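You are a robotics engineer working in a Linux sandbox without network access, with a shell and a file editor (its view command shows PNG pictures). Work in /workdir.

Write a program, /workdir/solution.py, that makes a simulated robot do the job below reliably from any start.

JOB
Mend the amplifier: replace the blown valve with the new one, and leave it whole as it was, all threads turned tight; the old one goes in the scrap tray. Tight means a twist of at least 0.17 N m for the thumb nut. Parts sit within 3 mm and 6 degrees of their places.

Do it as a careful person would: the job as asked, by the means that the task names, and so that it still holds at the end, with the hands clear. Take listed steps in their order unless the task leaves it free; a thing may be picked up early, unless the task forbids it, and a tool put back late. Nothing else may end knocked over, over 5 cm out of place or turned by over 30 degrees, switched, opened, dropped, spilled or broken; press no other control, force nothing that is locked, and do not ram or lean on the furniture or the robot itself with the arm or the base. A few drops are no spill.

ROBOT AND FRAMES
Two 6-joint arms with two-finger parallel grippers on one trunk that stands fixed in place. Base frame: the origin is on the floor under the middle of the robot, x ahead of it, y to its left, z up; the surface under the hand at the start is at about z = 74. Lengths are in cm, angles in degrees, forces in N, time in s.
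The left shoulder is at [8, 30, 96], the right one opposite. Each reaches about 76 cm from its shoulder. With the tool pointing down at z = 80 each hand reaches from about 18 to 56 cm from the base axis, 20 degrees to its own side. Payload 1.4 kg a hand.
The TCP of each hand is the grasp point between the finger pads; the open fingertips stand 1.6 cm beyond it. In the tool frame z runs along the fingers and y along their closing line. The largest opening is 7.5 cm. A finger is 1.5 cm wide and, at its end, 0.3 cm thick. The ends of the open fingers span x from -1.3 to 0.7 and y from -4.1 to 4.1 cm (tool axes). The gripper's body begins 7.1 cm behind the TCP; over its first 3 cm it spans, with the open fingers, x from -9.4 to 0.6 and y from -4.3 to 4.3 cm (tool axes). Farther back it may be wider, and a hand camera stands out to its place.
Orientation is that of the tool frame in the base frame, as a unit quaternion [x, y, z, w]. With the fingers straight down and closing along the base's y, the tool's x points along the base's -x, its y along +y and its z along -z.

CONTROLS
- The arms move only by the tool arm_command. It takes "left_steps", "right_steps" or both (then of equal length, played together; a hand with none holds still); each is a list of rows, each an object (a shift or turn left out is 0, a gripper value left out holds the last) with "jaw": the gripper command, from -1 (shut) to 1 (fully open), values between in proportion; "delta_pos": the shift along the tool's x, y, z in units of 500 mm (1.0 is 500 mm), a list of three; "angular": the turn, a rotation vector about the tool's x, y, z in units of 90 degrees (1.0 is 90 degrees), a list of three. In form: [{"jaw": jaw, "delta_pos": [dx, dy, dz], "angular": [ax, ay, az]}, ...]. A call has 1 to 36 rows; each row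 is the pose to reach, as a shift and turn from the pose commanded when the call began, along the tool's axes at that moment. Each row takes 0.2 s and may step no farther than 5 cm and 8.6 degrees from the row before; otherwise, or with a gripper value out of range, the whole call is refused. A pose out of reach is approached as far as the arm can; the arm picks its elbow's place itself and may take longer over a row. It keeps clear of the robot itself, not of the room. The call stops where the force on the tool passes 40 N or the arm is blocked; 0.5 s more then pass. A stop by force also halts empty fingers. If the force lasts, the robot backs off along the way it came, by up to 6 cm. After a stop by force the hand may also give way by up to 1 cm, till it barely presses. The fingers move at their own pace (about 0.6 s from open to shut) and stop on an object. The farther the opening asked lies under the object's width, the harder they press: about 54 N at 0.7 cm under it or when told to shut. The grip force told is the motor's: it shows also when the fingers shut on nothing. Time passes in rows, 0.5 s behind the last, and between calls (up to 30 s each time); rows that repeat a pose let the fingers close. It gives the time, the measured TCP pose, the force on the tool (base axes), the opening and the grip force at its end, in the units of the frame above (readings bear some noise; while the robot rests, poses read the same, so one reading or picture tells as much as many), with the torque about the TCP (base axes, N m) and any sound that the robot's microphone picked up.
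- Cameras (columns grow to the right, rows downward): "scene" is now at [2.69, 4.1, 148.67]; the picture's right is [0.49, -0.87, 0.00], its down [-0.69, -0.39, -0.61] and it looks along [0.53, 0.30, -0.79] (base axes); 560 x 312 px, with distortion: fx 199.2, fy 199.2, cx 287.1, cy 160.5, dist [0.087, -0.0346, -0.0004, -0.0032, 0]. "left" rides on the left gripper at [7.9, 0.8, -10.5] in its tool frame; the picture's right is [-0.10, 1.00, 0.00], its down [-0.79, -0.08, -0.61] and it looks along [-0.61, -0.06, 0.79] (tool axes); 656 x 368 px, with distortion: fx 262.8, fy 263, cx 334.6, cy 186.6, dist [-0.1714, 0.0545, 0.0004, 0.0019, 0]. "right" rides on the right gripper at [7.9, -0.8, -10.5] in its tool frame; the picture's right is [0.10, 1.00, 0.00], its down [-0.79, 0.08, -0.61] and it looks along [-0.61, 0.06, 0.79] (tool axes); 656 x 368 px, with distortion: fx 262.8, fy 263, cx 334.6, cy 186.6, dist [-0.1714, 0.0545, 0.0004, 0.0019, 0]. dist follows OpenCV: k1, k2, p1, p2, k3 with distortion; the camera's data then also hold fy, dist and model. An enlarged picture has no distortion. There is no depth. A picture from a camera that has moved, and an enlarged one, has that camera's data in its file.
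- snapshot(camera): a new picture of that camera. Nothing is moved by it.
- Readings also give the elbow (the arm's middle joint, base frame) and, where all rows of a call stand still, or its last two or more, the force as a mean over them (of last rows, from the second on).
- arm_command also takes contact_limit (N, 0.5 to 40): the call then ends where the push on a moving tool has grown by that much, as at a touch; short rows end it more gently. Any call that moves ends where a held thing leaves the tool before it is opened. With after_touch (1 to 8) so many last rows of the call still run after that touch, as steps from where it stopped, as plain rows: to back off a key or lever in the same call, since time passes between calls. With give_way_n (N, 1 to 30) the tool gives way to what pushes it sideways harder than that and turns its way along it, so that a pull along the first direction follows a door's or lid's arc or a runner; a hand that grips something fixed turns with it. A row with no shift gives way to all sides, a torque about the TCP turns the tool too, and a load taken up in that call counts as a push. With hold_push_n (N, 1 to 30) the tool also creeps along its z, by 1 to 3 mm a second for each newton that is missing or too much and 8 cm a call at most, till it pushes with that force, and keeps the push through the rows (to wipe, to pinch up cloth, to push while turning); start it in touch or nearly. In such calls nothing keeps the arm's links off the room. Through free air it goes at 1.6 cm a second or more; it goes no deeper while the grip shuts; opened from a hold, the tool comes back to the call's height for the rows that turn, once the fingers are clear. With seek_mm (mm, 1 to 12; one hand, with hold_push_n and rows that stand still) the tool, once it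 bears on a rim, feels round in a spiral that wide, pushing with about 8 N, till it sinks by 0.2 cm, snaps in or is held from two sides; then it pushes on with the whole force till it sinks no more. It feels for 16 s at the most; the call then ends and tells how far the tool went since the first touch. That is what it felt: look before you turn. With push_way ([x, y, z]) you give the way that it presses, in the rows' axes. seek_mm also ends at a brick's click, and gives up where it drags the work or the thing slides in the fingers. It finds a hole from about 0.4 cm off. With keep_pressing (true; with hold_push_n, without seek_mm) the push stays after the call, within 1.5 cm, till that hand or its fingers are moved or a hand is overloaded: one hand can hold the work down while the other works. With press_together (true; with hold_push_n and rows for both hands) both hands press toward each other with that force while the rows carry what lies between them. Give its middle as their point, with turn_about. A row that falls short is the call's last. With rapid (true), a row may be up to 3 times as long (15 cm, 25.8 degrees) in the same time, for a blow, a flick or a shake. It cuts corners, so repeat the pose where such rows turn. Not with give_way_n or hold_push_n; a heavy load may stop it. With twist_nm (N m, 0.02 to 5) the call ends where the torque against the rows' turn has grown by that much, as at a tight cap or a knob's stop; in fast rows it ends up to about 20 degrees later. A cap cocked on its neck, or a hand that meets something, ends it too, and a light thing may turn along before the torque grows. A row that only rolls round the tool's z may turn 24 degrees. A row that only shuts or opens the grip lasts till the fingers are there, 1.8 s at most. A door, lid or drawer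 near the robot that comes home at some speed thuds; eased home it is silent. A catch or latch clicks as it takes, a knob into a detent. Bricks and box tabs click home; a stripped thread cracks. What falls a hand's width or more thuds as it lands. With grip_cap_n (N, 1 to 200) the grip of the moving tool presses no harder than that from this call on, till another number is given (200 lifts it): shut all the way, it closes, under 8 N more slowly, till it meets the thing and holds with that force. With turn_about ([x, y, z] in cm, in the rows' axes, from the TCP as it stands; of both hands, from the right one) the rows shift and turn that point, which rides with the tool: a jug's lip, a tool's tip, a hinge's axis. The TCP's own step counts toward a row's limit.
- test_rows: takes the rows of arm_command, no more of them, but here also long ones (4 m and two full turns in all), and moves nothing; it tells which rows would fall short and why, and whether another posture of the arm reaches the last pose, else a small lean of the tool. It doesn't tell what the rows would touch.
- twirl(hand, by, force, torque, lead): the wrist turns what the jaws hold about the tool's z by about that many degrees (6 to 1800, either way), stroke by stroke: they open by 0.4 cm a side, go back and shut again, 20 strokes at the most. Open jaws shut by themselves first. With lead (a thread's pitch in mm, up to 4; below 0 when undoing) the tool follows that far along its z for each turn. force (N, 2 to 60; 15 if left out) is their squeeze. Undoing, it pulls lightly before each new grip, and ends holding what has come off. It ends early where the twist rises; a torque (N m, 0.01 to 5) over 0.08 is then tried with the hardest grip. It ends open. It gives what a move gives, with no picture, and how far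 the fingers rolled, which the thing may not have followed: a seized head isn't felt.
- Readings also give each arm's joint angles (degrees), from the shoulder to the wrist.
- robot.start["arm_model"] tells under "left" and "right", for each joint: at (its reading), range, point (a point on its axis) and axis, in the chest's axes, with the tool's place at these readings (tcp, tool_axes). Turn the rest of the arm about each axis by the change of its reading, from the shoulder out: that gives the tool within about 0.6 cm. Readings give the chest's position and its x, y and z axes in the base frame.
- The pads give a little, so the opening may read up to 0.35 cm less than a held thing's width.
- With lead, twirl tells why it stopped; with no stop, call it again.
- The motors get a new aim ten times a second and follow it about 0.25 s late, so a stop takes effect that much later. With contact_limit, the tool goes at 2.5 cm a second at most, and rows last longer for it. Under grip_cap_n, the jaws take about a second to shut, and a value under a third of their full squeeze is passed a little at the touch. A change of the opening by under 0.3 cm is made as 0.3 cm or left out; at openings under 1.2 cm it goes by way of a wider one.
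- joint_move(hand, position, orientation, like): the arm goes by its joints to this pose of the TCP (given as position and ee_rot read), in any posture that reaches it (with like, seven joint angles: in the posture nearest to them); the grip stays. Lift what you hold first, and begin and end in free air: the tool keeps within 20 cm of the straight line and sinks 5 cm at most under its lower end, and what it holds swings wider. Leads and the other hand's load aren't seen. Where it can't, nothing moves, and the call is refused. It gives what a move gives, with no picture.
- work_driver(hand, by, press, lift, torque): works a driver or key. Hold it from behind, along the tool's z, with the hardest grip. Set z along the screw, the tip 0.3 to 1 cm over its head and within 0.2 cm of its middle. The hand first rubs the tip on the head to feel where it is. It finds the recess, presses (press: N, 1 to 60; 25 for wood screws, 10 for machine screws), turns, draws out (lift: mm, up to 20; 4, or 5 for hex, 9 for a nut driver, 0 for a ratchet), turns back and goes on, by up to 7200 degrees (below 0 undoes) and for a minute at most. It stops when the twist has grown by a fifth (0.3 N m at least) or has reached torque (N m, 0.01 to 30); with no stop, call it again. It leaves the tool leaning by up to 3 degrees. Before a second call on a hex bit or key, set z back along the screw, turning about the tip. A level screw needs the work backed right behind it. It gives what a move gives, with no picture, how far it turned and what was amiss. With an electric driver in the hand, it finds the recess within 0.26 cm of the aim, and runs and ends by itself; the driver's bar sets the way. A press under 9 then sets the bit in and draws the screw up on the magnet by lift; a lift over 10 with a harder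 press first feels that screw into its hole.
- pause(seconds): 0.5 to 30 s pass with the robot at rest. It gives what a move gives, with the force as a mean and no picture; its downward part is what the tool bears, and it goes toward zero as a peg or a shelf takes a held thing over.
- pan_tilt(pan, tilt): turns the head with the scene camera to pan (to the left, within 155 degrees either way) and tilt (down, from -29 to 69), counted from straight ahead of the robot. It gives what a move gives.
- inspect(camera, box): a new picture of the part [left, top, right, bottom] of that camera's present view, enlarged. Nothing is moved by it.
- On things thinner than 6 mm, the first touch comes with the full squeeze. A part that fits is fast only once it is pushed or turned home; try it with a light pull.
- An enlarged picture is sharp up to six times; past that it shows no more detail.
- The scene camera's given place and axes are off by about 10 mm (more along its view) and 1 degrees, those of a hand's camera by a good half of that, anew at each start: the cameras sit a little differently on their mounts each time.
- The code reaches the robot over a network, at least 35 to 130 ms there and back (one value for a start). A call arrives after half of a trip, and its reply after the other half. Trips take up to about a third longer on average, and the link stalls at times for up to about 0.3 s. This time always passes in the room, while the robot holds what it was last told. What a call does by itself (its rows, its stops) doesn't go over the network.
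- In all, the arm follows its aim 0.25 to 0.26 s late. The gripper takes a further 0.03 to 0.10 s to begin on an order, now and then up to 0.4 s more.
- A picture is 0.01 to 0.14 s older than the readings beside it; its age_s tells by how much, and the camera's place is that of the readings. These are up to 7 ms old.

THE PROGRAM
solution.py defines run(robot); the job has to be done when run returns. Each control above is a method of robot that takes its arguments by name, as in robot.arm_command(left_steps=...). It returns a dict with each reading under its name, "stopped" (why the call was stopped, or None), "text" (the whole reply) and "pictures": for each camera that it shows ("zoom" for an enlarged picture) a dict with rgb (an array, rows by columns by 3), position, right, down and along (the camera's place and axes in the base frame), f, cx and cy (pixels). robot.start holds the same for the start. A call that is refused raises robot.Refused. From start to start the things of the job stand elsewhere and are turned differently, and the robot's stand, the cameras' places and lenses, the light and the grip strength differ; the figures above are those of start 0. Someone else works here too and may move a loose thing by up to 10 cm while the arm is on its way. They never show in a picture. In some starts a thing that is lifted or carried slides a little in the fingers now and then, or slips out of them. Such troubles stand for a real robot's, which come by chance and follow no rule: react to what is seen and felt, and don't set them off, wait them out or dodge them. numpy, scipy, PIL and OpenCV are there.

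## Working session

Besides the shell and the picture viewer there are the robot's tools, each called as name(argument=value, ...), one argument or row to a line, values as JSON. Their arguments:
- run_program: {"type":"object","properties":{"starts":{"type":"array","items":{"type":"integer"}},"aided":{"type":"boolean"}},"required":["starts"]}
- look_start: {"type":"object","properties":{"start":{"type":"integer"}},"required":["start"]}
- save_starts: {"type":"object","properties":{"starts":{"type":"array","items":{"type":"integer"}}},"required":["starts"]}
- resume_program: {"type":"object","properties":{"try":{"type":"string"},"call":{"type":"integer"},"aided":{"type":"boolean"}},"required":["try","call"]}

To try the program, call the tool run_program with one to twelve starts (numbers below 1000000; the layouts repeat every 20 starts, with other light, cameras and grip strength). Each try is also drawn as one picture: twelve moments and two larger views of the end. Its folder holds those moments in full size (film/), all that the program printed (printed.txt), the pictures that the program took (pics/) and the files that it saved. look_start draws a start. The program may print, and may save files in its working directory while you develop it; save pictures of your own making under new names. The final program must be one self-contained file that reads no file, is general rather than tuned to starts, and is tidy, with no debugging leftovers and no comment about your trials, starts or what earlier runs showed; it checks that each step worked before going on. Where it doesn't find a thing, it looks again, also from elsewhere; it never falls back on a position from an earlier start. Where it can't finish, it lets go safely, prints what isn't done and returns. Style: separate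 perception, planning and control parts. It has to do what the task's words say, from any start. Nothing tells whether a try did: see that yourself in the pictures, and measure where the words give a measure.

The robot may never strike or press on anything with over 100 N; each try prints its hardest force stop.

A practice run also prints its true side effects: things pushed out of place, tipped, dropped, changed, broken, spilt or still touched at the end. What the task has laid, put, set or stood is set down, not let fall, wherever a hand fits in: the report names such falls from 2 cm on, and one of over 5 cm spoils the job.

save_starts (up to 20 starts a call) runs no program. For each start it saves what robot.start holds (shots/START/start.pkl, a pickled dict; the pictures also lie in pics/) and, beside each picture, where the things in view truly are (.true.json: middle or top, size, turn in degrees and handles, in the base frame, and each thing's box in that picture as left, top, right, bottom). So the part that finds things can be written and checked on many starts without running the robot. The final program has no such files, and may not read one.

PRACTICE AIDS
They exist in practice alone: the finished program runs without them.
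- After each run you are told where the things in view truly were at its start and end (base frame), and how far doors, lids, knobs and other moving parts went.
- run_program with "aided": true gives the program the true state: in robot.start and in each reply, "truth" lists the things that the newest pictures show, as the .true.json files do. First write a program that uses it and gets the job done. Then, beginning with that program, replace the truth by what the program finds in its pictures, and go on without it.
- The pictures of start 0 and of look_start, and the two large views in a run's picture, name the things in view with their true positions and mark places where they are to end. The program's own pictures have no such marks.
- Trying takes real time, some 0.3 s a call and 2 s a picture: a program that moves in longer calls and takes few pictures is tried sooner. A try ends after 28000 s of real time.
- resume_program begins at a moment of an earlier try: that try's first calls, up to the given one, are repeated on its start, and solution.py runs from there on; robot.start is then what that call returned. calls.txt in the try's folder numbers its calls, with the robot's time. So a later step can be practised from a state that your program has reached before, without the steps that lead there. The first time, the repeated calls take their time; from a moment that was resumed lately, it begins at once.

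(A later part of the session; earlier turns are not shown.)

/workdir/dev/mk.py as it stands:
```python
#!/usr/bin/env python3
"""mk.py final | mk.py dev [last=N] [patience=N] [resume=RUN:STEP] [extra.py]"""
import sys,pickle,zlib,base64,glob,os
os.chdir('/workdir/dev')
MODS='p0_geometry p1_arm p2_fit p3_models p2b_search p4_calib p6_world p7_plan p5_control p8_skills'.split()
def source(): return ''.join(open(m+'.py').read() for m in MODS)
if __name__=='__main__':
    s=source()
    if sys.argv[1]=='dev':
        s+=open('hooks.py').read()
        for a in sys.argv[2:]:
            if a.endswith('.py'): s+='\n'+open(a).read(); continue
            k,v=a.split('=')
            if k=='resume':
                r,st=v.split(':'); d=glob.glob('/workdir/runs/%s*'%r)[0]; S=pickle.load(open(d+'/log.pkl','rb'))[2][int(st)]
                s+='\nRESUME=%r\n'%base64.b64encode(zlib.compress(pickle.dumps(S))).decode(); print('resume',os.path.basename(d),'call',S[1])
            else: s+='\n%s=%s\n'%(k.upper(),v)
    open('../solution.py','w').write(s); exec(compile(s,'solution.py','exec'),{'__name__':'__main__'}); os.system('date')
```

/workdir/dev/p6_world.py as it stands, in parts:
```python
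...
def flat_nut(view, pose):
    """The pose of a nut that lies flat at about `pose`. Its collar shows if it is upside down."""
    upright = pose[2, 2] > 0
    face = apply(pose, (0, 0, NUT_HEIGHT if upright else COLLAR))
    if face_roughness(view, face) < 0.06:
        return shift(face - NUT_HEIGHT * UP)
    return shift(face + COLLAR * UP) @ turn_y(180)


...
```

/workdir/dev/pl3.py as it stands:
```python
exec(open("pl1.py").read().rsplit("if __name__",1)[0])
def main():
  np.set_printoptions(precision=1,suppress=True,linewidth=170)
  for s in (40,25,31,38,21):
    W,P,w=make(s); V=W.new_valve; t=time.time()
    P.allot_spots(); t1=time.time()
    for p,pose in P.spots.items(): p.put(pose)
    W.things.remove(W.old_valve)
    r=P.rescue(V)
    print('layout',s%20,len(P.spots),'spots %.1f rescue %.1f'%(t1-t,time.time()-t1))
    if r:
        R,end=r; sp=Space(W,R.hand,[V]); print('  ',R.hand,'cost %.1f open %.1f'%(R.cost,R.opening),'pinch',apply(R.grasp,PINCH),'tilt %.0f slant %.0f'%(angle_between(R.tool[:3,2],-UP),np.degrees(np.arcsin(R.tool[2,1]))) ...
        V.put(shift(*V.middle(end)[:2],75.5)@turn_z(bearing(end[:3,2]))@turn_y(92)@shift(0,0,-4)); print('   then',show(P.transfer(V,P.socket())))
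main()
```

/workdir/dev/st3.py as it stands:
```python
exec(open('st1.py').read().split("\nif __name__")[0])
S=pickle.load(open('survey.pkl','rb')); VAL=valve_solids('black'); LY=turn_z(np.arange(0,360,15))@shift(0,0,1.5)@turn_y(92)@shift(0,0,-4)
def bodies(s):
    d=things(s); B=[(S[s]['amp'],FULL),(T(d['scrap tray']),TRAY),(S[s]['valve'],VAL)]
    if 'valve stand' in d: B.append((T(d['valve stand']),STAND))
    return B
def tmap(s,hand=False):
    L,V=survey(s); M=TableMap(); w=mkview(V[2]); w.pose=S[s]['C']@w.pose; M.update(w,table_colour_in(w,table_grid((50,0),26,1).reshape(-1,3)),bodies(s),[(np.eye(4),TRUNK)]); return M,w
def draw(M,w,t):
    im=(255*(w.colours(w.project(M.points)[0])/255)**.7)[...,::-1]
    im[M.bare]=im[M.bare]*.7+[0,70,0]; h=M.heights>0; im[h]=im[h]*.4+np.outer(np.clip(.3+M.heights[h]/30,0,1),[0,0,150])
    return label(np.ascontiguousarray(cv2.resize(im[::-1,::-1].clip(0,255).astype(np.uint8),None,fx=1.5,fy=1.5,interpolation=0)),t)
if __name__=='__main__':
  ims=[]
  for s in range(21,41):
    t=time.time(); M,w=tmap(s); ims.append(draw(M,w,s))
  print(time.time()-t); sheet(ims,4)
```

```bash
cd /workdir/dev; sed -n 1,330p p7_plan.py
```

```text
# =============================================================================
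# Planning: grasps
# =============================================================================

def pinch_at(height, heading, tilt):
    """Tool poses that pinch a thing's z axis at a height."""
    return tool_pose(np.multiply.outer(height, UP), heading, tilt) @ shift(-PINCH)


def fingertips_at(height, heading, tilt):
    """Tool poses that pinch a thing's z axis with the fingertips reaching down to a height."""
    tools = pinch_at(0.0, heading, tilt)
    tips = apply(tools, [(0.72, 0, 1.37), (-0.48, 0, 1.55)])
    return raised(tools, height - tips[..., 2].min(-1))


def backed_off(tool, distance):
    """The tool drawn back as steeply as it can be without its fingers sweeping sideways."""
    closing = tool[..., :3, 1]
    return shift(distance * unit(UP - closing[..., 2:] * closing)) @ tool


def valve_grasps():
    rings = ((5.5, np.arange(15, 106, 15)), (4.1, np.arange(45, 106, 15)), (2.1, np.arange(30, 166, 15)))
    return np.concatenate([pinch_at(height, 0, np.r_[tilts, -tilts]) for height, tilts in rings])


def all_round(heights, headings, steepest, spins):
    """Pinches of a thing's z axis at every tilt, deep and shallow, in rows of those alike but for a spin."""
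    grasps = pinch_at(*combinations(heights, headings, np.arange(-steepest, steepest + 1, 5)))
    return turn_z(np.arange(0, 360, 360 / spins)) @ np.concatenate([grasps, grasps @ shift(0, 0, -0.3)])[:, None]


@dataclass
class Handling:
    """How a part is gripped and put on the amplifier."""

    grasps: np.ndarray  # tool poses in the part's frame
    rescues: np.ndarray  # many more of them, for a part that lies badly
    width: float        # between the fingers
    force: float        # of the grip
    lift: float         # rise that frees it from the amplifier
    catches: tuple      # heights over its seat at which it may catch on the way down
    capture: float      # how far off it may be and still go on
    spins: bool = False  # its turn about its own axis does not matter
    snaps: bool = False  # it needs a firm push
    slides: float = 0.0  # below this height it may be slid about to find its way

    @property
    def opening(self):
        return self.width + 1.35


VALVE_HANDLING = Handling(valve_grasps(), all_round((2.1, 4.1, 5.8), 0, 150, 72),
                          3.0, 25, 7.5, (1.35,), 0.25, spins=True, snaps=True)
HANDLING = {
    "thumb nut": Handling(fingertips_at(0.35, 0, np.arange(10, 36, 5)), all_round(0.8, 0, 180, 72),
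                          2.4, 30, 4.0, (1.3,), 0.12, spins=True),
    "guard cage": Handling(pinch_at(11.9, *combinations((-90, 90), np.arange(-30, 41, 10))), all_round(11.9, 90, 55, 2),
                           4.8, 200, 13.5, (9.6, 1.6), 0.2, slides=3.0),
    "keeper bar": Handling(fingertips_at(0.18, *combinations((0, 180), np.arange(-20, 36, 5))), all_round(0.6, 0, 55, 2),
                           1.75, 35, 5.0, (3.1, 1.8), 0.13, slides=4.0),
    "valve shield": Handling(pinch_at(7.3, *combinations(np.arange(0, 360, 15), (10, 20, 30))), all_round(6.5, 0, 120, 72),
                             4.05, 30, 13.0, (2.9, 1.45), 0.25, snaps=True),
    "blown valve": VALVE_HANDLING,
    "new valve": VALVE_HANDLING,
}
HOVER = 4.5


@dataclass
class Place:
    """The poses that a thing may have somewhere, and the rise that takes it clear of there."""

    poses: np.ndarray
    lift: float = HOVER
    costs: np.ndarray = 0.0
    steepest: float = 180.0


@dataclass
class Hold:
    """A hand with one of a thing's grasps."""

    hand: str
    grasp: int


@dataclass
class Transfer:
    """The holds that take a thing from one pose to another, and what that costs."""

    holds: list
    start: np.ndarray
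    end: np.ndarray
    cost: float


def other_hand(hand):
    return HANDS[1 - HANDS.index(hand)]


def strain(margin):
    """The cost of working near the joints' limits."""
    return np.where(margin > 3, 0.012 * np.maximum(25 - margin, 0) ** 2, np.inf)


def crowding(room):
    """The cost of working near other things."""
    return np.where(room > 0.2, 8 * np.maximum(1.2 - room, 0) ** 2, np.inf)


def hand_balls(opening):
    return np.vstack([finger_balls(opening), LINK_BALLS[6]])


def keep_off(radii):
    """How far the centres of balls keep from things. Fingertips may come nearer than the rest."""
    return radii - 0.35 * (radii < 0.45)


def over_table(tools, rows):
    """Whether balls that ride with the tool stay clear of the table."""
    return (tools[..., 2, :3] @ rows[:, :3].T + tools[..., 2, 3:] - keep_off(rows[:, 3])).min(-1) > TABLE + 0.2


# =============================================================================
# Planning: room and routes
# =============================================================================

class Space:
    """What one arm has to keep clear of."""

    def __init__(self, world, hand, without=(), extra=()):
        self.hand, self.table, self.calibration = hand, world.table, world.calibration
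        self.bodies = [(np.eye(4), TRUNK), *extra] + [
            (thing.pose, thing.bulk) for thing in world.present()
            if thing not in without and thing.carrier is not world.arms[hand]]

    def distance(self, points):
        """How far points are from things other than the table."""
        flat = points.reshape(-1, 3)
        distance = self.table.distance(flat) + 0.3
        for pose, solids in self.bodies:
            local, corners = apply(inverse(pose), flat), corners_of(solids)
            near = np.flatnonzero(((local > corners.min(0) - 11) & (local < corners.max(0) + 11)).all(1))
            for solid in solids if len(near) else ():
                distance[near] = np.minimum(distance[near], solid.distance(local[near]))
        return distance.reshape(points.shape[:-1])

    def room_at(self, joints, opening, load=np.zeros((0, 4))):
        """The arm's least clearance in each posture."""
        centres, radii = arm_balls(self.hand, joints, opening, load)
        distance = np.minimum(self.distance(centres), centres[..., 2] - TABLE)
        return (distance - keep_off(radii)).min(-1)

    def room(self, tools, opening, load=np.zeros((0, 4))):
        return self.room_at(solve_arm(self.hand, tools)[0], opening, load)

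    def room_to_work(self, tools, opening, lift):
        """The least room on the way to each tool pose and away from it."""
        passed = [backed_off(tools, back) for back in (0, 1.5, HOVER)] + [raised(tools, lift)]
        return np.min([self.room(poses, opening) for poses in passed], axis=0)

    def margin(self, tools, lift):
        passed = (tools, raised(tools, lift), backed_off(tools, min(lift, HOVER)))
        return np.min([self.calibration.margin(self.hand, poses) for poses in passed], axis=0)

    def vias(self, ends):
        """Poses to go by: above and behind both ends, and high in front of the shoulder."""
        base = arm_base(self.hand)
        outward = (ends[:, :3, 3] - base) * [1, 1, 0]
        near = [shift(rise * UP - pull * unit(outward)) @ ends
                for pull, rise in zip(*combinations((0, 7, 15), (0, 5, 11, 19))) if pull or rise]
        bearings, reach, rise, tilt = combinations(np.linspace(*bearing(outward), 3), (30, 42), (8, 18), (25, 60))
        high = shift(base) @ turn_z(bearings) @ tool_pose(np.column_stack([reach, 0 * reach, rise]), 0, tilt)
        vias = np.concatenate([*near, ends @ shift(0, 0, -7), high])
        return vias[self.calibration.margin(self.hand, vias) > 2]

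    def route(self, start, goal, opening, load, wanted):
        """Tool poses from start to goal, closer together where there is less room, or None."""
        ends = np.array([start, goal])
        joints = solve_arm(self.hand, np.concatenate([ends, self.vias(ends)]))[0]
        weighted = joints * (0.7, 0.7, 0.6, 0.4, 0.3, 0.2)
        end_room, legs = self.room_at(joints[:2], opening, load), {}

        def leg(a, b):
            count = int(np.linalg.norm(weighted[a] - weighted[b])) + 2
            postures = np.linspace(joints[a], joints[b], count)
            tools, room = arm_frames(self.hand, postures)[-1], self.room_at(postures, opening, load)
            needed = (end_room - 0.25 + 0.12 * cdist(tools[:, :3, 3], ends[:, :3, 3])).min(1)
            return (tools, room) if (room >= np.minimum(wanted, needed)).all() else None

        lengths = cdist(weighted, weighted) + 4
        for _ in range(400):
            previous = dijkstra(lengths, indices=0, return_predecessors=True)[1]
            if previous[1] < 0:
                break
            nodes = [1]
            while nodes[0]:
                nodes.insert(0, previous[nodes[0]])
            for pair in zip(nodes, nodes[1:]):
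                legs[pair] = legs.get(pair) or leg(*pair)
                if legs[pair] is None:
                    lengths[pair] = lengths[pair[::-1]] = np.inf
                    break
            else:
                return [tool for pair in zip(nodes, nodes[1:]) for tool in paced(*legs[pair])]
        return None


def paced(tools, room):
    """Every so many of a path's poses, so that each makes one row."""
    chosen, last = [], tools[0]
    for tool, following, space in zip(tools[1:], tools[2:], room[1:]):
        distance, angle = gap(last, following)
        if distance > np.clip(space, 1.5, 4.6) or angle > 7.8:
            chosen.append(tool)
            last = tool
    return chosen + [tools[-1]]


# =============================================================================
# Planning: passing a valve from hand to hand
# =============================================================================

class HandOvers:
    """Which grasps of a valve can follow each other, and where."""

    SPINS, BACK, COST = np.arange(0, 360, 30), 6.0, 14.0

    def __init__(self, calibration, handling):
        self.calibration, self.handling = calibration, handling
        x, y, z, heading, slope = combinations((33, 41), (-12, 0, 12), (100, 109), self.SPINS, np.arange(15, 180, 30))
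        middles = shift(x, y, z) @ turn_z(heading) @ turn_y(slope) @ shift(0, 0, -4)
        self.poses = middles[:, None] @ turn_z(self.SPINS)
        grasps = handling.grasps
        self.strain = {hand: np.array([self.strain_of(hand, self.poses @ grasp) for grasp in grasps]) for hand in HANDS}
        self.crowding = np.full((len(grasps), len(grasps), len(self.SPINS)), np.inf)
        heights = apply(grasps, PINCH)[:, 2]
        for a, b in np.argwhere(heights[:, None] > heights + 1.9):
            self.crowding[a, b] = crowding(self.room_between(grasps[a], turn_z(self.SPINS) @ grasps[b]) - 0.25)
            self.crowding[b, a] = np.roll(self.crowding[a, b, ::-1], 1)

    def strain_of(self, hand, tools):
        margins = [self.calibration.margin(hand, tools @ shift(0, 0, -back)) for back in (0, self.BACK)]
        return strain(np.minimum(*margins) - 3)

    def room_between(self, first, seconds):
        """The least gap between two hands at the valve, also while either backs away."""
        rows = hand_balls(self.handling.opening - 0.5)
        rooms = []
        for back_a, back_b in ((0, 0), (2.5, 0), (0, 2.5)):
            a = apply(first @ shift(0, 0, -back_a), rows[:, :3])
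            b = apply(seconds @ shift(0, 0, -back_b), rows[:, :3])
            gaps = cdist(b.reshape(-1, 3), a).reshape(len(b), len(a), len(a)) - rows[:, 3] - rows[:, 3:]
            rooms.append(gaps.min((1, 2)))
        return np.min(rooms, axis=0)

    def table(self):
        """The cost of passing between each grasp of the left hand and each of the right."""
        costs = np.full(self.crowding.shape, np.inf)
        for a, b, k in np.argwhere(np.isfinite(self.crowding)):
            both = self.strain["left"][a] + np.roll(self.strain["right"][b], -k, axis=1)
            costs[a, b, k] = np.partition(both.ravel(), 8)[8] + self.crowding[a, b, k] + self.COST
        return costs.min(2)

    def choices(self, giver, taker, in_hand):
        """The giver's poses and the taker's turns about the valve, the best first."""
        costs = self.strain_of(giver.hand, self.poses @ inverse(in_hand))[..., None] + np.stack(
            [np.roll(self.strain[taker.hand][taker.grasp], -k, axis=1) + self.crowding[giver.grasp, taker.grasp, k]
             for k in range(len(self.SPINS))], -1)
        costs += 0.1 * (self.poses[..., 2, 3, None] - 100)
        for index in np.argsort(costs, axis=None)[:min(300, np.isfinite(costs).sum())]:
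            middle, spin, k = np.unravel_index(index, costs.shape)
            yield self.poses[middle, spin], turn_z(self.SPINS[k])


# =============================================================================
# Planning: shifting a thing that lies badly
# =============================================================================

@dataclass
class Rescue:
    """A way to take a thing just as it lies. `grasp` holds once the fingers have squared it."""

    cost: float
    hand: str
    grasp: np.ndarray
    tool: np.ndarray
    opening: float


class Rescuer:
    """Finds how to take a thing that no usual grasp suits, and where to leave it handier."""

    TILTS = np.arange(-35, 76, 5)

    def __init__(self, world, thing, without=()):
        self.world, self.thing, self.handling = world, thing, HANDLING[thing.name]
        self.spaces = {hand: Space(world, hand, [thing, *without]) for hand in HANDS}

    def endings(self, grasps):
        """The thing on the table for each grasp and tilt of the tool, and how far from upright that is."""
        poses = tool_pose((0, 0, 0), 0, self.TILTS) @ inverse(grasps)[:, None]
        poses = raised(poses, TABLE + 0.3 - apply(poses, corners_of(self.thing.solids))[..., 2].min(-1))
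        off = np.abs(angle_between(poses[..., :3, 2], UP)[..., None] - self.thing.slopes)
        costs = np.where(off < 16, (off / 6) ** 2 + self.thing.slopes / 2, np.inf).min(-1)
        return poses, np.where(over_table(poses @ grasps[:, None], hand_balls(self.handling.opening)), costs, np.inf)

    def pinches(self, hand, skew):
        """The best few rescues by a hand whose fingers are turned by `skew` against the thing."""
        grasps, space, opening = self.handling.rescues, self.spaces[hand], self.handling.opening + 0.04 * abs(skew)
        tools = self.thing.pose @ grasps
        points = tools[..., :3, :3] @ PINCH + tools[..., :3, 3]
        tools = shift(points) @ turn_z(skew) @ shift(-points) @ tools
        shallow = np.arange(len(grasps)) >= len(grasps) / 2
        costs = 12 * tools[..., 2, 1] ** 2 + (self.endings(grasps[:, 0])[1].min(1) + 2 * shallow + (skew / 7) ** 2)[:, None]
        usable = np.isfinite(costs) & (np.abs(tools[..., 2, 1]) < 0.6) & over_table(tools, hand_balls(opening))
        grasps, tools, costs = grasps[usable], tools[usable], costs[usable]
        costs += strain(space.margin(tools, HOVER))
        best = np.argsort(costs)[:min(600, np.isfinite(costs).sum())]
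        if not len(best):
            return []
        costs = costs[best] + crowding(space.room_to_work(tools[best], opening, HOVER))
        return [Rescue(costs[i], hand, grasps[best[i]], tools[best[i]], opening)
                for i in np.argsort(costs)[:5] if np.isfinite(costs[i])]
```

```bash
cd /workdir/dev; sed -n 330,620p p7_plan.py
```

```text
    def rescues(self):
        found = [one for hand in HANDS for skew in (0, -12, 12, -24, 24) for one in self.pinches(hand, skew)]
        return sorted(found, key=lambda one: one.cost)

    def place(self, hand, grasp):
        """Poses on bare table, with room around them and within easy reach of a hand."""
        table, size = self.world.table, bounding_ball(self.thing.solids)[1]
        points = table.points[::3, ::3].reshape(-1, 3)
        room = np.minimum(table.lookup(table.free(), points, 0), self.spaces[hand].distance(points + 2 * UP)) - size
        reach = np.linalg.norm((points - arm_base(hand))[:, :2], axis=1)
        costs = (0.3 * np.maximum(6 - room, 0) ** 2 + ((reach - 43) / 7) ** 2
                 + 0.15 * np.linalg.norm(points - self.thing.middle(), axis=1))
        best = np.argsort(np.where(room > 0, costs, np.inf))[:min(60, (room > 0).sum()):3]
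        (poses,), (ending_costs,) = self.endings(grasp[None])
        spot, heading, tilt = combinations(best, np.arange(0, 360, 15), np.flatnonzero(np.isfinite(ending_costs)))
        spot, tilt = spot.astype(int), tilt.astype(int)
        return Place(shift(points[spot] - TABLE * UP) @ turn_z(heading) @ poses[tilt], costs=costs[spot] + ending_costs[tilt])


# =============================================================================
# Planning: the moves of the job
# =============================================================================

class Planner:
    def __init__(self, world):
        self.world, self.calibration = world, world.calibration
        self.spots = {}

    @cached_property
    def hand_overs(self):
        return HandOvers(self.calibration, VALVE_HANDLING)

    @cached_property
    def passing(self):
        """Cheapest costs and predecessors between all holds of a valve, the left hand's first."""
        table = self.hand_overs.table()
        none = np.full(table.shape, np.inf)
        return dijkstra(np.block([[none, table], [table.T, none]]), return_predecessors=True)

    @staticmethod
    def rest_pose(hand):
        return shift(arm_base(hand)) @ turn_z(55 * SIDE[hand]) @ tool_pose((30, 0, 6), 0, 20)

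    def space_and_load(self, arm):
        """What an arm has to keep clear of right now, and balls for what it carries."""
        space = Space(self.world, arm.hand, extra=[self.world.arm_body(self.world.arms[other_hand(arm.hand)])])
        thing = self.world.load(arm)
        if thing is None:
            return space, np.zeros((0, 4))
        return space, np.column_stack([apply(thing.offset, thing.balls[:, :3]), thing.balls[:, 3]])

    def route(self, arm, goal, opening, wanted):
        if self.calibration.margin(arm.hand, goal) < 0.5:
            return None
        space, load = self.space_and_load(arm)
        return space.route(arm.pose, goal, opening, load, wanted) or space.route(arm.pose, goal, opening, load, wanted / 2)

    def way_out(self, arm):
        """The nearest pose with some room, straight above or behind the hand."""
        space, load = self.space_and_load(arm)
        rises = np.arange(0, 15.0, 2)
        tools = np.concatenate([raised(arm.pose, rises), arm.pose @ shift(0, 0, -rises[:5])])
        room = space.room(tools, arm.opening, load)
        worth = np.minimum(room, 2.5) - 0.04 * np.r_[rises, 2 * rises[:5]]
        return tools[np.argmax(np.where(self.calibration.margin(arm.hand, tools) > 0.5, worth, -np.inf))]

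    def opening(self, hand, thing, tool):
        """How far to open a hand for a grasp: wider than needed where there is room."""
        space, needed = Space(self.world, hand, [thing]), HANDLING[thing.name].opening
        tools = np.array([backed_off(tool, back) for back in (0, 1.5, 3)])
        return next((needed + more for more in (1.0, 0.5) if space.room(tools, needed + more).min() > 0.8), needed)

    def pressing(self, part):
        """The hold, and the part's pose for it, that suit a firm push best."""
        place, grasps = self.whereabouts(part), HANDLING[part.name].grasps
        place.lift = HOVER + 1
        costs, poses = np.hstack([self.options(Space(self.world, hand, [part]), part, grasps, place) for hand in HANDS])
        best = costs.argmin()
        if not np.isfinite(costs[best]):
            return None
        return Hold(HANDS[best // len(grasps)], best % len(grasps)), place.poses[int(poses[best])]

    def viewpoints(self, hand, target, distances, room, count):
        """Tool poses, as unlike each other as may be, whose camera looks down at a point."""
        heading, tilt, distance = combinations(np.arange(0, 360, 15), np.arange(-10, 46, 7), distances)
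        attitudes = tool_pose((0, 0, 0), heading, tilt)
        cameras = attitudes @ CAMERA_MOUNT[hand]
        tools = shift(target - cameras[:, :3, 3] - distance[:, None] * cameras[:, :3, 2]) @ attitudes
        costs = strain(self.calibration.margin(hand, tools) - 4) + 0.25 * distance + 6 * cameras[:, 2, 2]
        usable = np.isfinite(costs)
        usable[usable] = Space(self.world, hand).room(tools[usable], 7.5) > room
        tools, costs, chosen = tools[usable], costs[usable], []
        joints, novelty = solve_arm(hand, tools)[0], np.full(len(tools), 90.0)
        for _ in range(min(count, len(tools))):
            chosen.append(np.argmin(costs - 0.08 * novelty))
            novelty = np.minimum(novelty, np.linalg.norm(joints - joints[chosen[-1]], axis=1))
        return tools[chosen]

    def seat(self, part, steepest=41.0):
        handling = HANDLING[part.name]
        spins = turn_z(np.arange(0, 360, 10) if handling.spins else np.zeros(1))
        return Place(self.world.chassis.pose @ part.seat @ spins, handling.lift, steepest=steepest)

    def socket(self):
        """The new valve's seat, for any hand that can put it in."""
        return self.seat(self.world.new_valve, 76.0)

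    def whereabouts(self, thing):
        """The `Hold` that a thing is in, or the place from which it can be taken."""
        if thing.carrier in self.world.arms.values():
            return Hold(thing.carrier.hand, thing.grasp)
        handling = HANDLING[thing.name]
        poses = thing.pose @ turn_z(np.arange(0, 360, 5) if handling.spins else np.zeros(1))
        return Place(poses, handling.lift, steepest=41.0) if self.world.fitted(thing) else Place(poses)

    def in_tray(self):
        """A valve on the tray's floor, lying or with one end raised a little."""
        x, heading, slope, spin = combinations((-1.5, 0, 1.5), np.arange(0, 360, 20), (62, 76, 90, 104),
                                               np.arange(0, 360, 20))
        poses = shift(x, 0, 0) @ turn_z(heading) @ turn_y(slope) @ shift(0, 0, -4) @ turn_z(spin)
        corners = apply(poses, corners_of(self.world.old_valve.solids))
        room = ((6.1, 4.6) - np.abs(corners[..., :2])).min((1, 2))
        poses = self.world.tray.pose @ raised(poses, TRAY_FLOOR - corners[..., 2].min(1))
        costs = crowding(room - 0.5) + np.abs(slope - 90) / 6
        return Place(poses[np.isfinite(costs)], costs=costs[np.isfinite(costs)])

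    def options(self, space, thing, grasps, place):
        """For each grasp, the cost and the index of the pose that suits it best at a place."""
        tools, opening = place.poses @ grasps[:, None], HANDLING[thing.name].opening
        tilt, slant = angle_between(tools[..., :3, 2], -UP), np.abs(tools[..., 2, 1])
        costs = place.costs + 12 * slant ** 2 + np.abs(tilt - 12) / (8 if place.steepest < 180 else 30)
        possible = (tilt < place.steepest) & over_table(tools, LINK_BALLS[6])
        costs[possible] += strain(space.margin(tools[possible], place.lift))
        costs[~possible] = np.inf
        order = np.argsort(costs + np.random.default_rng(0).exponential(1.0, costs.shape), axis=1)
        checked = np.zeros(costs.shape, bool)
        np.put_along_axis(checked, order[:, :max(40, 400 // len(grasps))], True, axis=1)
        checked &= np.isfinite(costs)
        if checked.any():
            costs[checked] += crowding(space.room_to_work(tools[checked], opening, place.lift))
        costs[~checked] = np.inf
        return costs.min(1), costs.argmin(1)

    def transfer(self, thing, goal, without=(), liked=None):
        """The best way to take a thing from where it is to a place, or None."""
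        source = self.whereabouts(thing)
        grasps, held = HANDLING[thing.name].grasps.copy(), isinstance(source, Hold)
        holds = [Hold(hand, grasp) for hand in HANDS for grasp in range(len(grasps))]
        spaces = [Space(self.world, hand, (thing, *without)) for hand in HANDS]
        if held:
            grasps[source.grasp] = inverse(thing.offset)
            first = np.where([hold == source for hold in holds], 0, np.inf)
        else:
            first, starts = np.hstack([self.options(space, thing, grasps, source) for space in spaces])
            first -= [6 * (hold == liked) for hold in holds]
        last, ends = np.hstack([self.options(space, thing, grasps, goal) for space in spaces])
        between, previous = np.where(np.eye(len(holds)), 0, np.inf), None
        if HANDLING[thing.name] is VALVE_HANDLING and (first + last).min() > first.min() + last.min() + HandOvers.COST:
            between, previous = self.passing
        totals = first[:, None] + between + last
        a, b = np.unravel_index(totals.argmin(), totals.shape)
        if not np.isfinite(totals[a, b]):
            return None
        chain = [b]
        while chain[0] != a:
            chain.insert(0, previous[a, chain[0]])
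        start = thing.pose if held else source.poses[int(starts[a])]
        return Transfer([holds[i] for i in chain], start, goal.poses[int(ends[b])], totals[a, b])

    def rescue(self, thing):
        """A way to take a thing, unless it is in a hand, and the pose to leave it in; or None."""
        rescuer, arm = Rescuer(self.world, thing), thing.carrier
        for rescue in [Rescue(0, arm.hand, inverse(thing.offset), arm.pose, 0)] if arm else rescuer.rescues()[:12]:
            place = rescuer.place(rescue.hand, rescue.grasp)
            if len(place.poses):
                (cost,), (index,) = self.options(rescuer.spaces[rescue.hand], thing, rescue.grasp[None], place)
                if np.isfinite(cost):
                    return rescue, place.poses[index]
        return None

    def hand_over(self, thing, giver, taker):
        """The valve's pose for the giver, and the same turned for the taker's grasp."""
        grasp, opening = VALVE_HANDLING.grasps[taker.grasp], VALVE_HANDLING.opening
        giver_space, taker_space = (Space(self.world, hold.hand, [thing]) for hold in (giver, taker))
        for pose, spin in self.hand_overs.choices(giver, taker, thing.offset):
            giving, taking = (tool @ shift(0, 0, np.array([0, -HandOvers.BACK]))
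                              for tool in (pose @ inverse(thing.offset), pose @ spin @ grasp))
            if min(giver_space.room(giving, opening).min(), taker_space.room(taking, opening).min()) < 3:
                continue
            (a, radii), (b, _) = (arm_balls(hold.hand, solve_arm(hold.hand, tools[0])[0], opening - 0.5)
                                  for hold, tools in ((giver, giving), (taker, taking)))
            if (cdist(a, b) - radii - radii[:, None] - 1.5 * (np.maximum(radii, radii[:, None]) > 3.5)).min() > 0.2:
                return pose, spin
        return None

    def strokes(self, nut, hold=None):
        """The hold and the widest sweep of turns (low, high) in which a nut can be worked."""
        handling, spins, best = HANDLING[nut.name], np.arange(0, 720, 5), None
        poses = self.world.chassis.pose @ nut.seat @ turn_z(spins[:72])
        for option in [hold] if hold else [Hold(hand, i) for hand in HANDS for i in range(len(handling.grasps))]:
            space, tools = Space(self.world, option.hand, [nut]), poses @ handling.grasps[option.grasp]
            margin = space.margin(tools, 1.0)
            usable = margin > np.clip(margin.max() / 3, 4, 12)
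            usable[usable] = space.room(tools[usable], handling.opening) > 0.2
            runs, count = ndimage.label(np.tile(usable, 2))
            for sweep in (spins[runs == label] for label in range(1, count + 1)):
                tools = self.world.chassis.pose @ nut.seat @ turn_z(sweep.mean()) @ handling.grasps[option.grasp]
                worth = min(np.ptp(sweep), 220) - 2 * angle_between(tools[:3, 2], -UP)
                if np.ptp(sweep) >= 50 and space.margin(tools, HOVER) > 3 and (best is None or worth > best[0]):
                    best = worth, option, sweep[0], sweep[-1]
        return best and best[1:]

    def fetching_arm(self):
        """Balls where an arm will be when it picks up the new valve."""
        world, valve = self.world, self.world.new_valve
        if not valve.known or valve.carrier is not None:
            return None
        parts = [*world.covers, world.old_valve]
        plan = self.transfer(valve, self.socket(), parts)
        ways = [(plan.holds[0].hand, plan.start @ VALVE_HANDLING.grasps[plan.holds[0].grasp])] if plan else [
            (rescue.hand, rescue.tool) for rescue in Rescuer(world, valve, parts).rescues()]
        return next((Balls(*arm_balls(hand, solve_arm(hand, tool)[0], 7.5)) for hand, tool in ways), None)

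    def hold_for(self, part):
        """The hold in which a cover comes off the amplifier."""
        world = self.world
        if not world.fitted(part):
            return Hold(part.carrier.hand, part.grasp)
        if part in world.nuts:
            return (self.strokes(part) or [None])[0]
        outer, grasps = world.covers[:world.covers.index(part) + 1], HANDLING[part.name].grasps
        costs = np.array([self.options(Space(world, hand, outer), part, grasps, self.seat(part))[0] for hand in HANDS])
        side, grasp = np.unravel_index(costs.argmin(), costs.shape)
        return Hold(HANDS[side], grasp)

    def allot_spots(self):
        """Choose a spot on the bare table for each cover that is not lying there yet."""
        world, table, centre = self.world, self.world.table, self.world.chassis.pose[:3, 3]
        free = table.free()
        points = table.points[::2, ::2][(free > 2)[::2, ::2]]
        points = points[np.linalg.norm(points - centre, axis=1) < 42]
        lattice = (shift(points)[:, None] @ turn_z(np.arange(0, 360, 15))).reshape(-1, 4, 4)
        fetching_arm, taken, self.spots = self.fetching_arm(), [], {}
        for part in (world.cage, world.shield, world.bar, *world.nuts):
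            hold = None if part.carrier is None else self.hold_for(part)
            if hold is None:
                continue
            space, grasp = Space(world, hold.hand, [part], taken), HANDLING[part.name].grasps[hold.grasp]
            footprint = part.balls[part.balls[:, 2] == part.balls[0, 2]]
            room = table.lookup(free, apply(lattice, footprint[:, :3]), 0).min(1) - footprint[0, 3]
            poses, room = lattice[room > 0.6], room[room > 0.6]
            costs = strain(space.margin(poses @ grasp, HOVER) - 3)
            poses, room, costs = (values[np.isfinite(costs)] for values in (poses, room, costs))
            centres = apply(poses, footprint[:, :3])
            room = np.minimum(room, space.distance(centres).min(1) - footprint[0, 3])
            costs += 0.6 * np.maximum(4.5 - room, 0) ** 2 + 0.12 * np.linalg.norm(poses[:, :3, 3] - centre, axis=1)
            costs += np.abs(solve_arm(hold.hand, poses @ grasp)[0][:, 5]) / 90
            if fetching_arm:
                tops = (centres + UP * np.ptp(part.balls[:, 2])).reshape(-1, 3)
                costs += 5 * np.clip(7 - fetching_arm.distance(tops).reshape(centres.shape[:2]).min(1), 0, 5)
            place = Place(poses[room > 0.6], costs=costs[room > 0.6])
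            if len(place.poses):
                cost, index = self.options(space, part, grasp[None], place)
                if np.isfinite(cost[0]):
                    self.spots[part] = place.poses[index[0]]
                    taken.append((self.spots[part], part.bulk))

    def spot(self, part):
        spins = turn_z(np.arange(0, 360, 15) if HANDLING[part.name].spins else np.zeros(1))
        return Place(raised(self.spots[part], 0.4) @ spins) if part in self.spots else None


class HoleSearch:
    """Where a hole may be, given the tries that have missed it."""

    def __init__(self, centre, capture):
        offsets = np.column_stack(combinations(*[np.linspace(-4, 4, 25) * capture] * 2))
        square = (offsets ** 2).sum(1) / capture ** 2
        self.points, self.capture = centre + offsets, capture
        self.belief = np.exp(-square / 1.5) + 0.05 * np.exp(-square / 10)

    def reached_from(self, points):
        return np.exp(-(cdist(points, self.points) / self.capture) ** 4)

    def best(self):
        return self.points[np.argmax(self.reached_from(self.points) @ self.belief)]

    def missed(self, aimed, touched):
        self.belief *= (1 - [[0.4], [0.8]] * self.reached_from([aimed, touched])).prod(0)
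```

```bash
cd /workdir/dev; export OMP_NUM_THREADS=1
sed -i 's/face_roughness(view, face) < 0.06/face_roughness(view, face) < 0.15/' p6_world.py
sed -i 's/table_colour_in(w,table_grid((50,0),26,1).reshape(-1,3))/M.colour_in(w)/' st3.py
(timeout 560 python3 pl1.py > /tmp/pl1.txt 2>&1 &) ; timeout 560 python3 pl3.py; sleep 100; cat /tmp/pl1.txt
```

```text
layout 0 5 spots 3.8 rescue 0.8
   left cost 54.2 open 4.8 pinch [0.  0.  5.8] tilt 47 slant 0 margin 7.5 room [0.8] end [65.3 33.7 75.9] tilt 45 slope 90
   then l(2.1,-45)>r(5.5,60) 27.6
layout 5 5 spots 3.8 rescue 0.6
   left cost 70.4 open 5.3 pinch [-0.2  0.1  6. ] tilt 49 slant 15 margin 5.9 room [0.4] end [49.7 -9.5 75.8] tilt 45 slope 90
   then r(2.1,-75)>l(5.5,15) 14.7
layout 11 5 spots 4.9 rescue 1.2
   left cost 53.1 open 4.3 pinch [-0.3  0.1  5.7] tilt 31 slant -15 margin 13.3 room [0.6] end [48.8 49.  75.9] tilt 25 slope 95
   then l(2.1,105)>r(5.5,30) 16.7
layout 18 5 spots 3.2 rescue 0.6
   right cost 59.3 open 4.3 pinch [-0.2  0.1  1.9] tilt 46 slant -20 margin 3.3 room [0.5] end [ 49.7 -29.   75.9] tilt 40 slope 95
   then r(2.1,105)>l(5.5,15) 14.4
layout 1 5 spots 2.9 rescue 0.3
tables 2.2
21 old l(5.5,-15) 16.7 | new NONE | [('l', 10, 210), ('l', 10, 205)] 5 1.9 0.2 2.9
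22 old l(5.5,30) 11.0 | new r(4.1,75) 31.9 | [('l', 10, 220), ('l', 10, 220)] 5 1.5 0.1 3.4
23 old r(5.5,30) 7.9 | new r(2.1,120)>l(5.5,15) 22.6 | [('l', 10, 210), ('l', 10, 220)] 5 1.9 0.2 3.4
24 old r(5.5,-15) 9.9 | new r(2.1,-75)>l(5.5,45) 22.0 | [('r', 30, 105), ('r', 10, 215)] 5 2.1 0.1 2.6
25 old r(5.5,-30) 16.6 | new NONE | [('l', 10, 215), ('l', 10, 205)] 5 1.9 0.2 4.4
26 old l(5.5,30) 9.1 | new r(2.1,105)>l(5.5,15) 14.5 | [('l', 10, 215), ('l', 10, 215)] 5 2.5 0.1 2.6
27 old l(5.5,15)>r(2.1,-75) 15.5 | new r(2.1,-60)>l(5.5,45) 27.9 | [('l', 10, 215), ('l', 25, 115)] 5 1.8 0.1 3.5
28 old l(5.5,30) 12.1 | new l(5.5,-45)>r(2.1,-75)>l(5.5,15) 30.3 | [('l', 10, 215), ('l', 10, 215)] 5 1.4 0.1 2.4
29 old l(5.5,-15) 19.7 | new l(5.5,-45) 21.3 | [('l', 10, 215), ('l', 15, 140)] 5 2.5 0.2 4.1
30 old r(5.5,-30) 7.5 | new r(5.5,-45) 11.0 | [('r', 10, 185), ('r', 10, 215)] 5 1.3 0.1 3.0
31 old l(5.5,-15) 17.9 | new NONE | [('l', 10, 215), ('l', 15, 150)] 5 2.5 0.2 5.6
32 old l(5.5,15)>r(2.1,150) 24.2 | new r(5.5,75) 22.4 | [('l', 10, 215), ('l', 10, 180)] 5 1.2 0.1 2.8
33 old l(5.5,30) 9.6 | new r(2.1,-75)>l(5.5,15) 16.6 | [('l', 10, 215), ('l', 10, 220)] 5 2.2 0.1 3.2
34 old r(5.5,30) 10.1 | new r(5.5,-45) 21.1 | [('l', 10, 210), ('l', 10, 180)] 4 2.4 0.1 2.4
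35 old r(5.5,30) 7.8 | new r(2.1,-60) 19.8 | [('r', 20, 120), ('r', 10, 215)] 5 1.2 0.1 3.5
36 old l(5.5,30) 14.0 | new r(2.1,135)>l(5.5,15) 16.7 | [('l', 10, 215), ('l', 10, 215)] 5 1.7 0.1 2.1
37 old l(5.5,-15) 11.7 | new r(2.1,105)>l(5.5,15) 15.0 | [('l', 10, 215), ('l', 15, 150)] 5 1.9 0.1 3.9
38 old l(5.5,-15) 12.4 | new NONE | [('l', 10, 215), ('l', 15, 145)] 5 2.1 0.1 3.4
39 old r(5.5,30) 14.3 | new r(5.5,-45)>l(2.1,150)>r(5.5,30) 35.6 | [('l', 10, 220), ('l', 10, 180)] 4 2.2 0.2 2.3
40 old l(5.5,15)>r(2.1,105) 15.2 | new NONE | [('l', 10, 215), ('l', 10, 195)] 5 2.5 0.1 3.6
```

```bash
cd /workdir/dev; cat hooks.py; cat tr.sh
```

```text
# ---- development hooks ----
import base64, pickle, sys, time, traceback, zlib
np.set_printoptions(precision=2, suppress=True, linewidth=190)
LOG, VIEWS, DEPTH, JOB = [], [], [0], []
TRACE = []
def note(*a):
    t = JOB[0].rig.readings.get('time_s', 0)
    TRACE.append('%4d %6.1f ' % (len(LOG) + BASE[0], t) + '  ' * DEPTH[0] + ' '.join(map(str, a)))
    with open('trace.txt', 'a') as f: f.write(TRACE[-1] + '\n')
BASE = [0]
_call = Rig.call
def _logged(self, name, **k):
    r = _call(self, name, **k)
    LOG.append((name, k, {a: b for a, b in r.items() if a != 'pictures'}))
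    if r.get('stopped'): note('!! stopped:', r['stopped'])
    if 'out of reach' in r.get('text', ''): note('!! OUT OF REACH', [l for l in r['text'].split('\n') if 'out of reach' in l][0][50:200])
    if r.get('heard'): note('heard', r['heard'])
    return r
Rig.call = _logged
_pic = Rig.picture
def _logpic(self, camera, *a, **k):
    v = _pic(self, camera, *a, **k); v.n = len(LOG) + BASE[0]
    W = JOB[0].world
    VIEWS.append(dict(n=v.n, jpg=cv2.imencode('.png', v.rgb.astype(np.uint8))[1], f=v.f, centre=v.centre, pose=v.pose.copy(), reported=v.reported, camera=camera, joints=v.joints,
        tools={h: a.pose for h, a in self.arms.items()}, openings={h: a.opening for h, a in self.arms.items()}, amp=self.calibration.amplifier, mount=dict(self.calibration.mount),
        truth=LOG[-1][2].get('truth'), state=get_state(JOB[0], False), readings={a: b for a, b in self.readings.items() if a not in ('pictures', 'truth', 'text', 'arm_model')}))
    return v
Rig.picture = _logpic
def tw(T):
    t = to_twist(T); return np.r_[t[:3], np.degrees(t[3:])]
def truth_of(name):
    for _, _, r in LOG[:-3:-1]:
        found = [t for t in r.get('truth') or [] if t['name'] == name and 'centre' in t]
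        if found: return found
    return []
MID = {'thumb nut': 0.65, 'guard cage': 6.3, 'keeper bar': 0.4, 'valve shield': 4.4, 'blown valve': 4.0, 'new valve': 4.0, 'scrap tray': 1.5, 'valve stand': 0.9}
def versus(thing):
    if thing is None or thing.name not in MID or thing.offset is None or (thing.carrier is not None and not JOB[0].world.chassis.known): return ''
    mine = apply(thing.pose, (0, 0, MID[thing.name])); ts = truth_of(thing.name)
    if not ts: return '%s at %s' % (thing.name, mine)
    t = min(ts, key=lambda t: np.linalg.norm(mine - t['centre']))
    return '%s at %s err %s tilt %.1f/%s' % (thing.name, mine, mine - t['centre'], angle_between(thing.pose[:3, 2], UP), t.get('tilt'))
def brief(x):
    if isinstance(x, Thing): return x.name
    if isinstance(x, Arm): return x.hand
    if isinstance(x, Hold): return '%s%d' % (x.hand[0], x.grasp)
    if isinstance(x, Transfer): return '>'.join(map(brief, x.holds)) + ' cost %.1f' % x.cost
    if isinstance(x, Rescue): return '%s cost %.0f open %.1f pinch %s tilt %.0f' % (x.hand, x.cost, x.opening, apply(x.grasp, PINCH), angle_between(x.tool[:3, 2], -UP))
    if isinstance(x, Fit): return 'fit %.2f/%.0f' % (x.support, x.amount)
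    if isinstance(x, View): return 'view%d' % x.n
    if isinstance(x, np.ndarray) and x.shape == (4, 4): return '@%s' % np.round(x[:3, 3], 1)
    if isinstance(x, (tuple, list)): return '(' + ','.join(map(brief, x[:4])) + ')'
    if isinstance(x, (float, np.floating)): return '%.2f' % x
    if isinstance(x, (int, str, bool, np.integer, np.bool_, type(None), np.ndarray)): return str(x)
    return '.'
def traced(cls, name, enter=True, check=False):
    if not hasattr(cls, name): return
    f = getattr(cls, name)
    def g(self, *a, **k):
        head = name + '(' + ', '.join(map(brief, a)) + ')'; t0 = time.process_time()
        if enter: note(head)
        DEPTH[0] += 1
        try: r = f(self, *a, **k)
        finally: DEPTH[0] -= 1
        thing = next((x for x in a if isinstance(x, Thing)), None); cpu = time.process_time() - t0
        if not enter or check: note('  ->' if enter else head + ' ->', brief(r) if r is not None or not check else '', versus(thing) if check else '', 'cpu %.1f' % cpu if cpu > 1.5 and not enter else '')
        return r
    setattr(cls, name, g)
for n in 'wake prepare take_off scrap fit_part fit_nut finish recover back_off give_up calibrate survey unscrew bring hand_over press_home check_seated look_closely screw_down'.split(): traced(Repair, n)
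for n in 'grasp lift set_down mate rescue'.split(): traced(Repair, n, True, True)
for n in 'sight sight_load release find_in find_near'.split(): traced(Repair, n, False, True)
for n in 'travel'.split(): traced(Repair, n, False)
for n in 'observe_amplifier fit_fingers fit_resting fit_gripped fit_seated tray_is_filled'.split(): traced(World, n, False)
for n in 'transfer strokes pressing allot_spots rescue'.split(): traced(Planner, n, False)
for n in 'is_tight comes_off'.split(): traced(Wrench, n, False)
traced(HoleSearch, 'missed', False)
def _fitting(name):
    f = getattr(Fitting, name)
    def g(self, *a):
        f(self, *a); note(name, brief(a), '->', np.r_[self.place()[0], self.place()[1]], 'F', self.arm.reading('contact_force'), [(t['centre'], t['tilt']) for t in truth_of(self.part.name) if np.linalg.norm(self.part.middle() - t['centre']) < 4])
    setattr(Fitting, name, g)
for n in ('wiggle', 'lower'): _fitting(n)
_close = Arm.close
def _closed(self, force):
    _close(self, force); note('close', force, 'width %.2f grip %.1f' % (self.opening, self.reading('gripper_force')))
Arm.close = _closed
_push = Arm.push
def _pushed(self, pose, point, force):
    _push(self, pose, point, force); note('push', force, 'moved', tw(inverse(pose) @ self.pose)[3:], self.pose[:3, 3] - pose[:3, 3], 'F', self.reading('contact_force'))
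Arm.push = _pushed
_stroke = Wrench.stroke
def _stroked(self, *a, **k):
    e = apply(self.arm.pose, PINCH) - apply(self.tool(), PINCH)
    r = _stroke(self, *a, **k); note('stroke', brief(a), 'off', e, 'w %.2f tz %.2f' % (self.arm.opening, self.arm.reading('torque')[2]), [(t['centre'][2], t['yaw'], t['tilt']) for t in truth_of('thumb nut') if np.linalg.norm(self.nut.middle() - t['centre']) < 3], 'h %.2f' % self.height); return r
Wrench.stroke = _stroked
_bias = Repair.learn_bias
def _biased(self, arm, part):
    _bias(self, arm, part); note('bias', tw(part.bias), versus(part))
Repair.learn_bias = _biased
_init = Trouble.__init__
def _troubled(self, *a):
    _init(self, *a); note('!! TROUBLE', *a)
Trouble.__init__ = _troubled
def everything(W): return [W.chassis, *W.covers, W.old_valve, W.new_valve, W.tray, W.stand]
def get_state(J, table=True):
    W, g = J.world, J.rig; T = everything(W)
    def who(c): return c.hand if isinstance(c, Arm) else 'chassis' if c is W.chassis else None if c is None else 'cal'
    import copy
    return dict(cal=copy.deepcopy(g.calibration.__dict__), aims={h: (a.aim, a.droop) for h, a in g.arms.items()},
        things=[({k: v for k, v in t.__dict__.items() if k in ('known', 'offset', 'grasp', 'bias')}, who(t.carrier), t in W.things) for t in T],
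        spots={T.index(t): p for t, p in J.planner.spots.items()}, holds={T.index(t): (h.hand, int(h.grasp)) for t, h in J.holds.items()},
        table={k: getattr(W.table, k).astype(np.uint8) for k in ('bare', 'beyond', 'tops', 'bound', 'heights') if hasattr(W.table, k)} if table else None,
        lenses={k: {a: (b if a != 'rgb' else b.shape) for a, b in v.items()} for k, v in g.lenses.items()})
def set_state(J, d):
    W, g = J.world, J.rig; T = everything(W); g.calibration.__dict__.update(d['cal'])
    for h, a in g.arms.items(): a.aim, a.droop = d['aims'][h]
    for t, (v, c, present) in zip(T, d['things']):
        t.__dict__.update(v); t.carrier = {'chassis': W.chassis, 'cal': g.calibration, None: None, **g.arms}[c]
    W.things = [t for t, x in zip(T, d['things']) if x[2]]
    J.planner.spots = {T[i]: p for i, p in d['spots'].items()}; J.holds = {T[i]: Hold(*h) for i, h in d['holds'].items()}
    g.lenses = {k: {a: (b if a != 'rgb' else np.zeros(b, np.uint8)) for a, b in v.items()} for k, v in d['lenses'].items()}
    if d['table']:
        for k, v in d['table'].items(): setattr(W.table, k, v.astype(bool if k in ('bare', 'beyond') else float))
        if 'heights' in d['table']:
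            empty = W.table.heights[..., None] <= np.arange(W.table.distances.shape[2])
            if not empty.all(): W.table.distances = ndimage.distance_transform_edt(empty, (0.5, 0.5, 1))
RESUME, LAST, PATIENCE = None, 99, 99
class Enough(Exception): pass
def run(robot):
    if RESUME: robot.start.setdefault('pictures', {})
    J = Repair(Rig(robot)); JOB.append(J); steps = J.steps(); first = 0; STATES = {}
    if RESUME:
        first, BASE[0], d = pickle.loads(zlib.decompress(base64.b64decode(RESUME))); set_state(J, d)
    def wrapped(i, step):
        def f(thing):
            if i not in STATES: STATES[i] = (i, len(LOG) + BASE[0], get_state(J)); note('== step', i)
            if sum('TROUBLE' in l for l in TRACE) > PATIENCE: raise Enough()
            step(thing)
        return f
    J.steps = lambda: [(l, wrapped(i, s), t) for i, (l, s, t) in enumerate(steps)][first:LAST + 1]
    try:
        undone = J.run(); print('undone:', undone, 'time', J.rig.readings['time_s'])
        STATES[LAST + 1] = (LAST + 1, len(LOG) + BASE[0], get_state(J))
    except Enough: print('enough')
    except Exception:
        note(traceback.format_exc()); print(traceback.format_exc()[-200:])
    pickle.dump((LOG, VIEWS, STATES), open('log.pkl', 'wb'))
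#!/bin/bash
# tr.sh run from_step to_step [grep -v pattern]
awk -v a=$2 -v b=$3 '/== step/{s=$NF} s>=a&&s<=b' /workdir/runs/$1*/trace.txt | grep -v "${4:-travel\|observe_amp.*fit 0.[789]}" | sed 's/  */ /g; s/\[ /[/g; s/ \]/]/g; s/thumb nut/nut/g; s/keeper bar/bar/g; s/guard cage/cage/g; s/valve shield/shield/g; s/blown valve/old/g; s/new valve/new/g; s/scrap tray/tray/g' | cut -c1-${W:-150}
```

```bash
cd /workdir/dev; ./mk.py dev patience=4
```

```text
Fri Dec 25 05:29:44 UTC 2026
```

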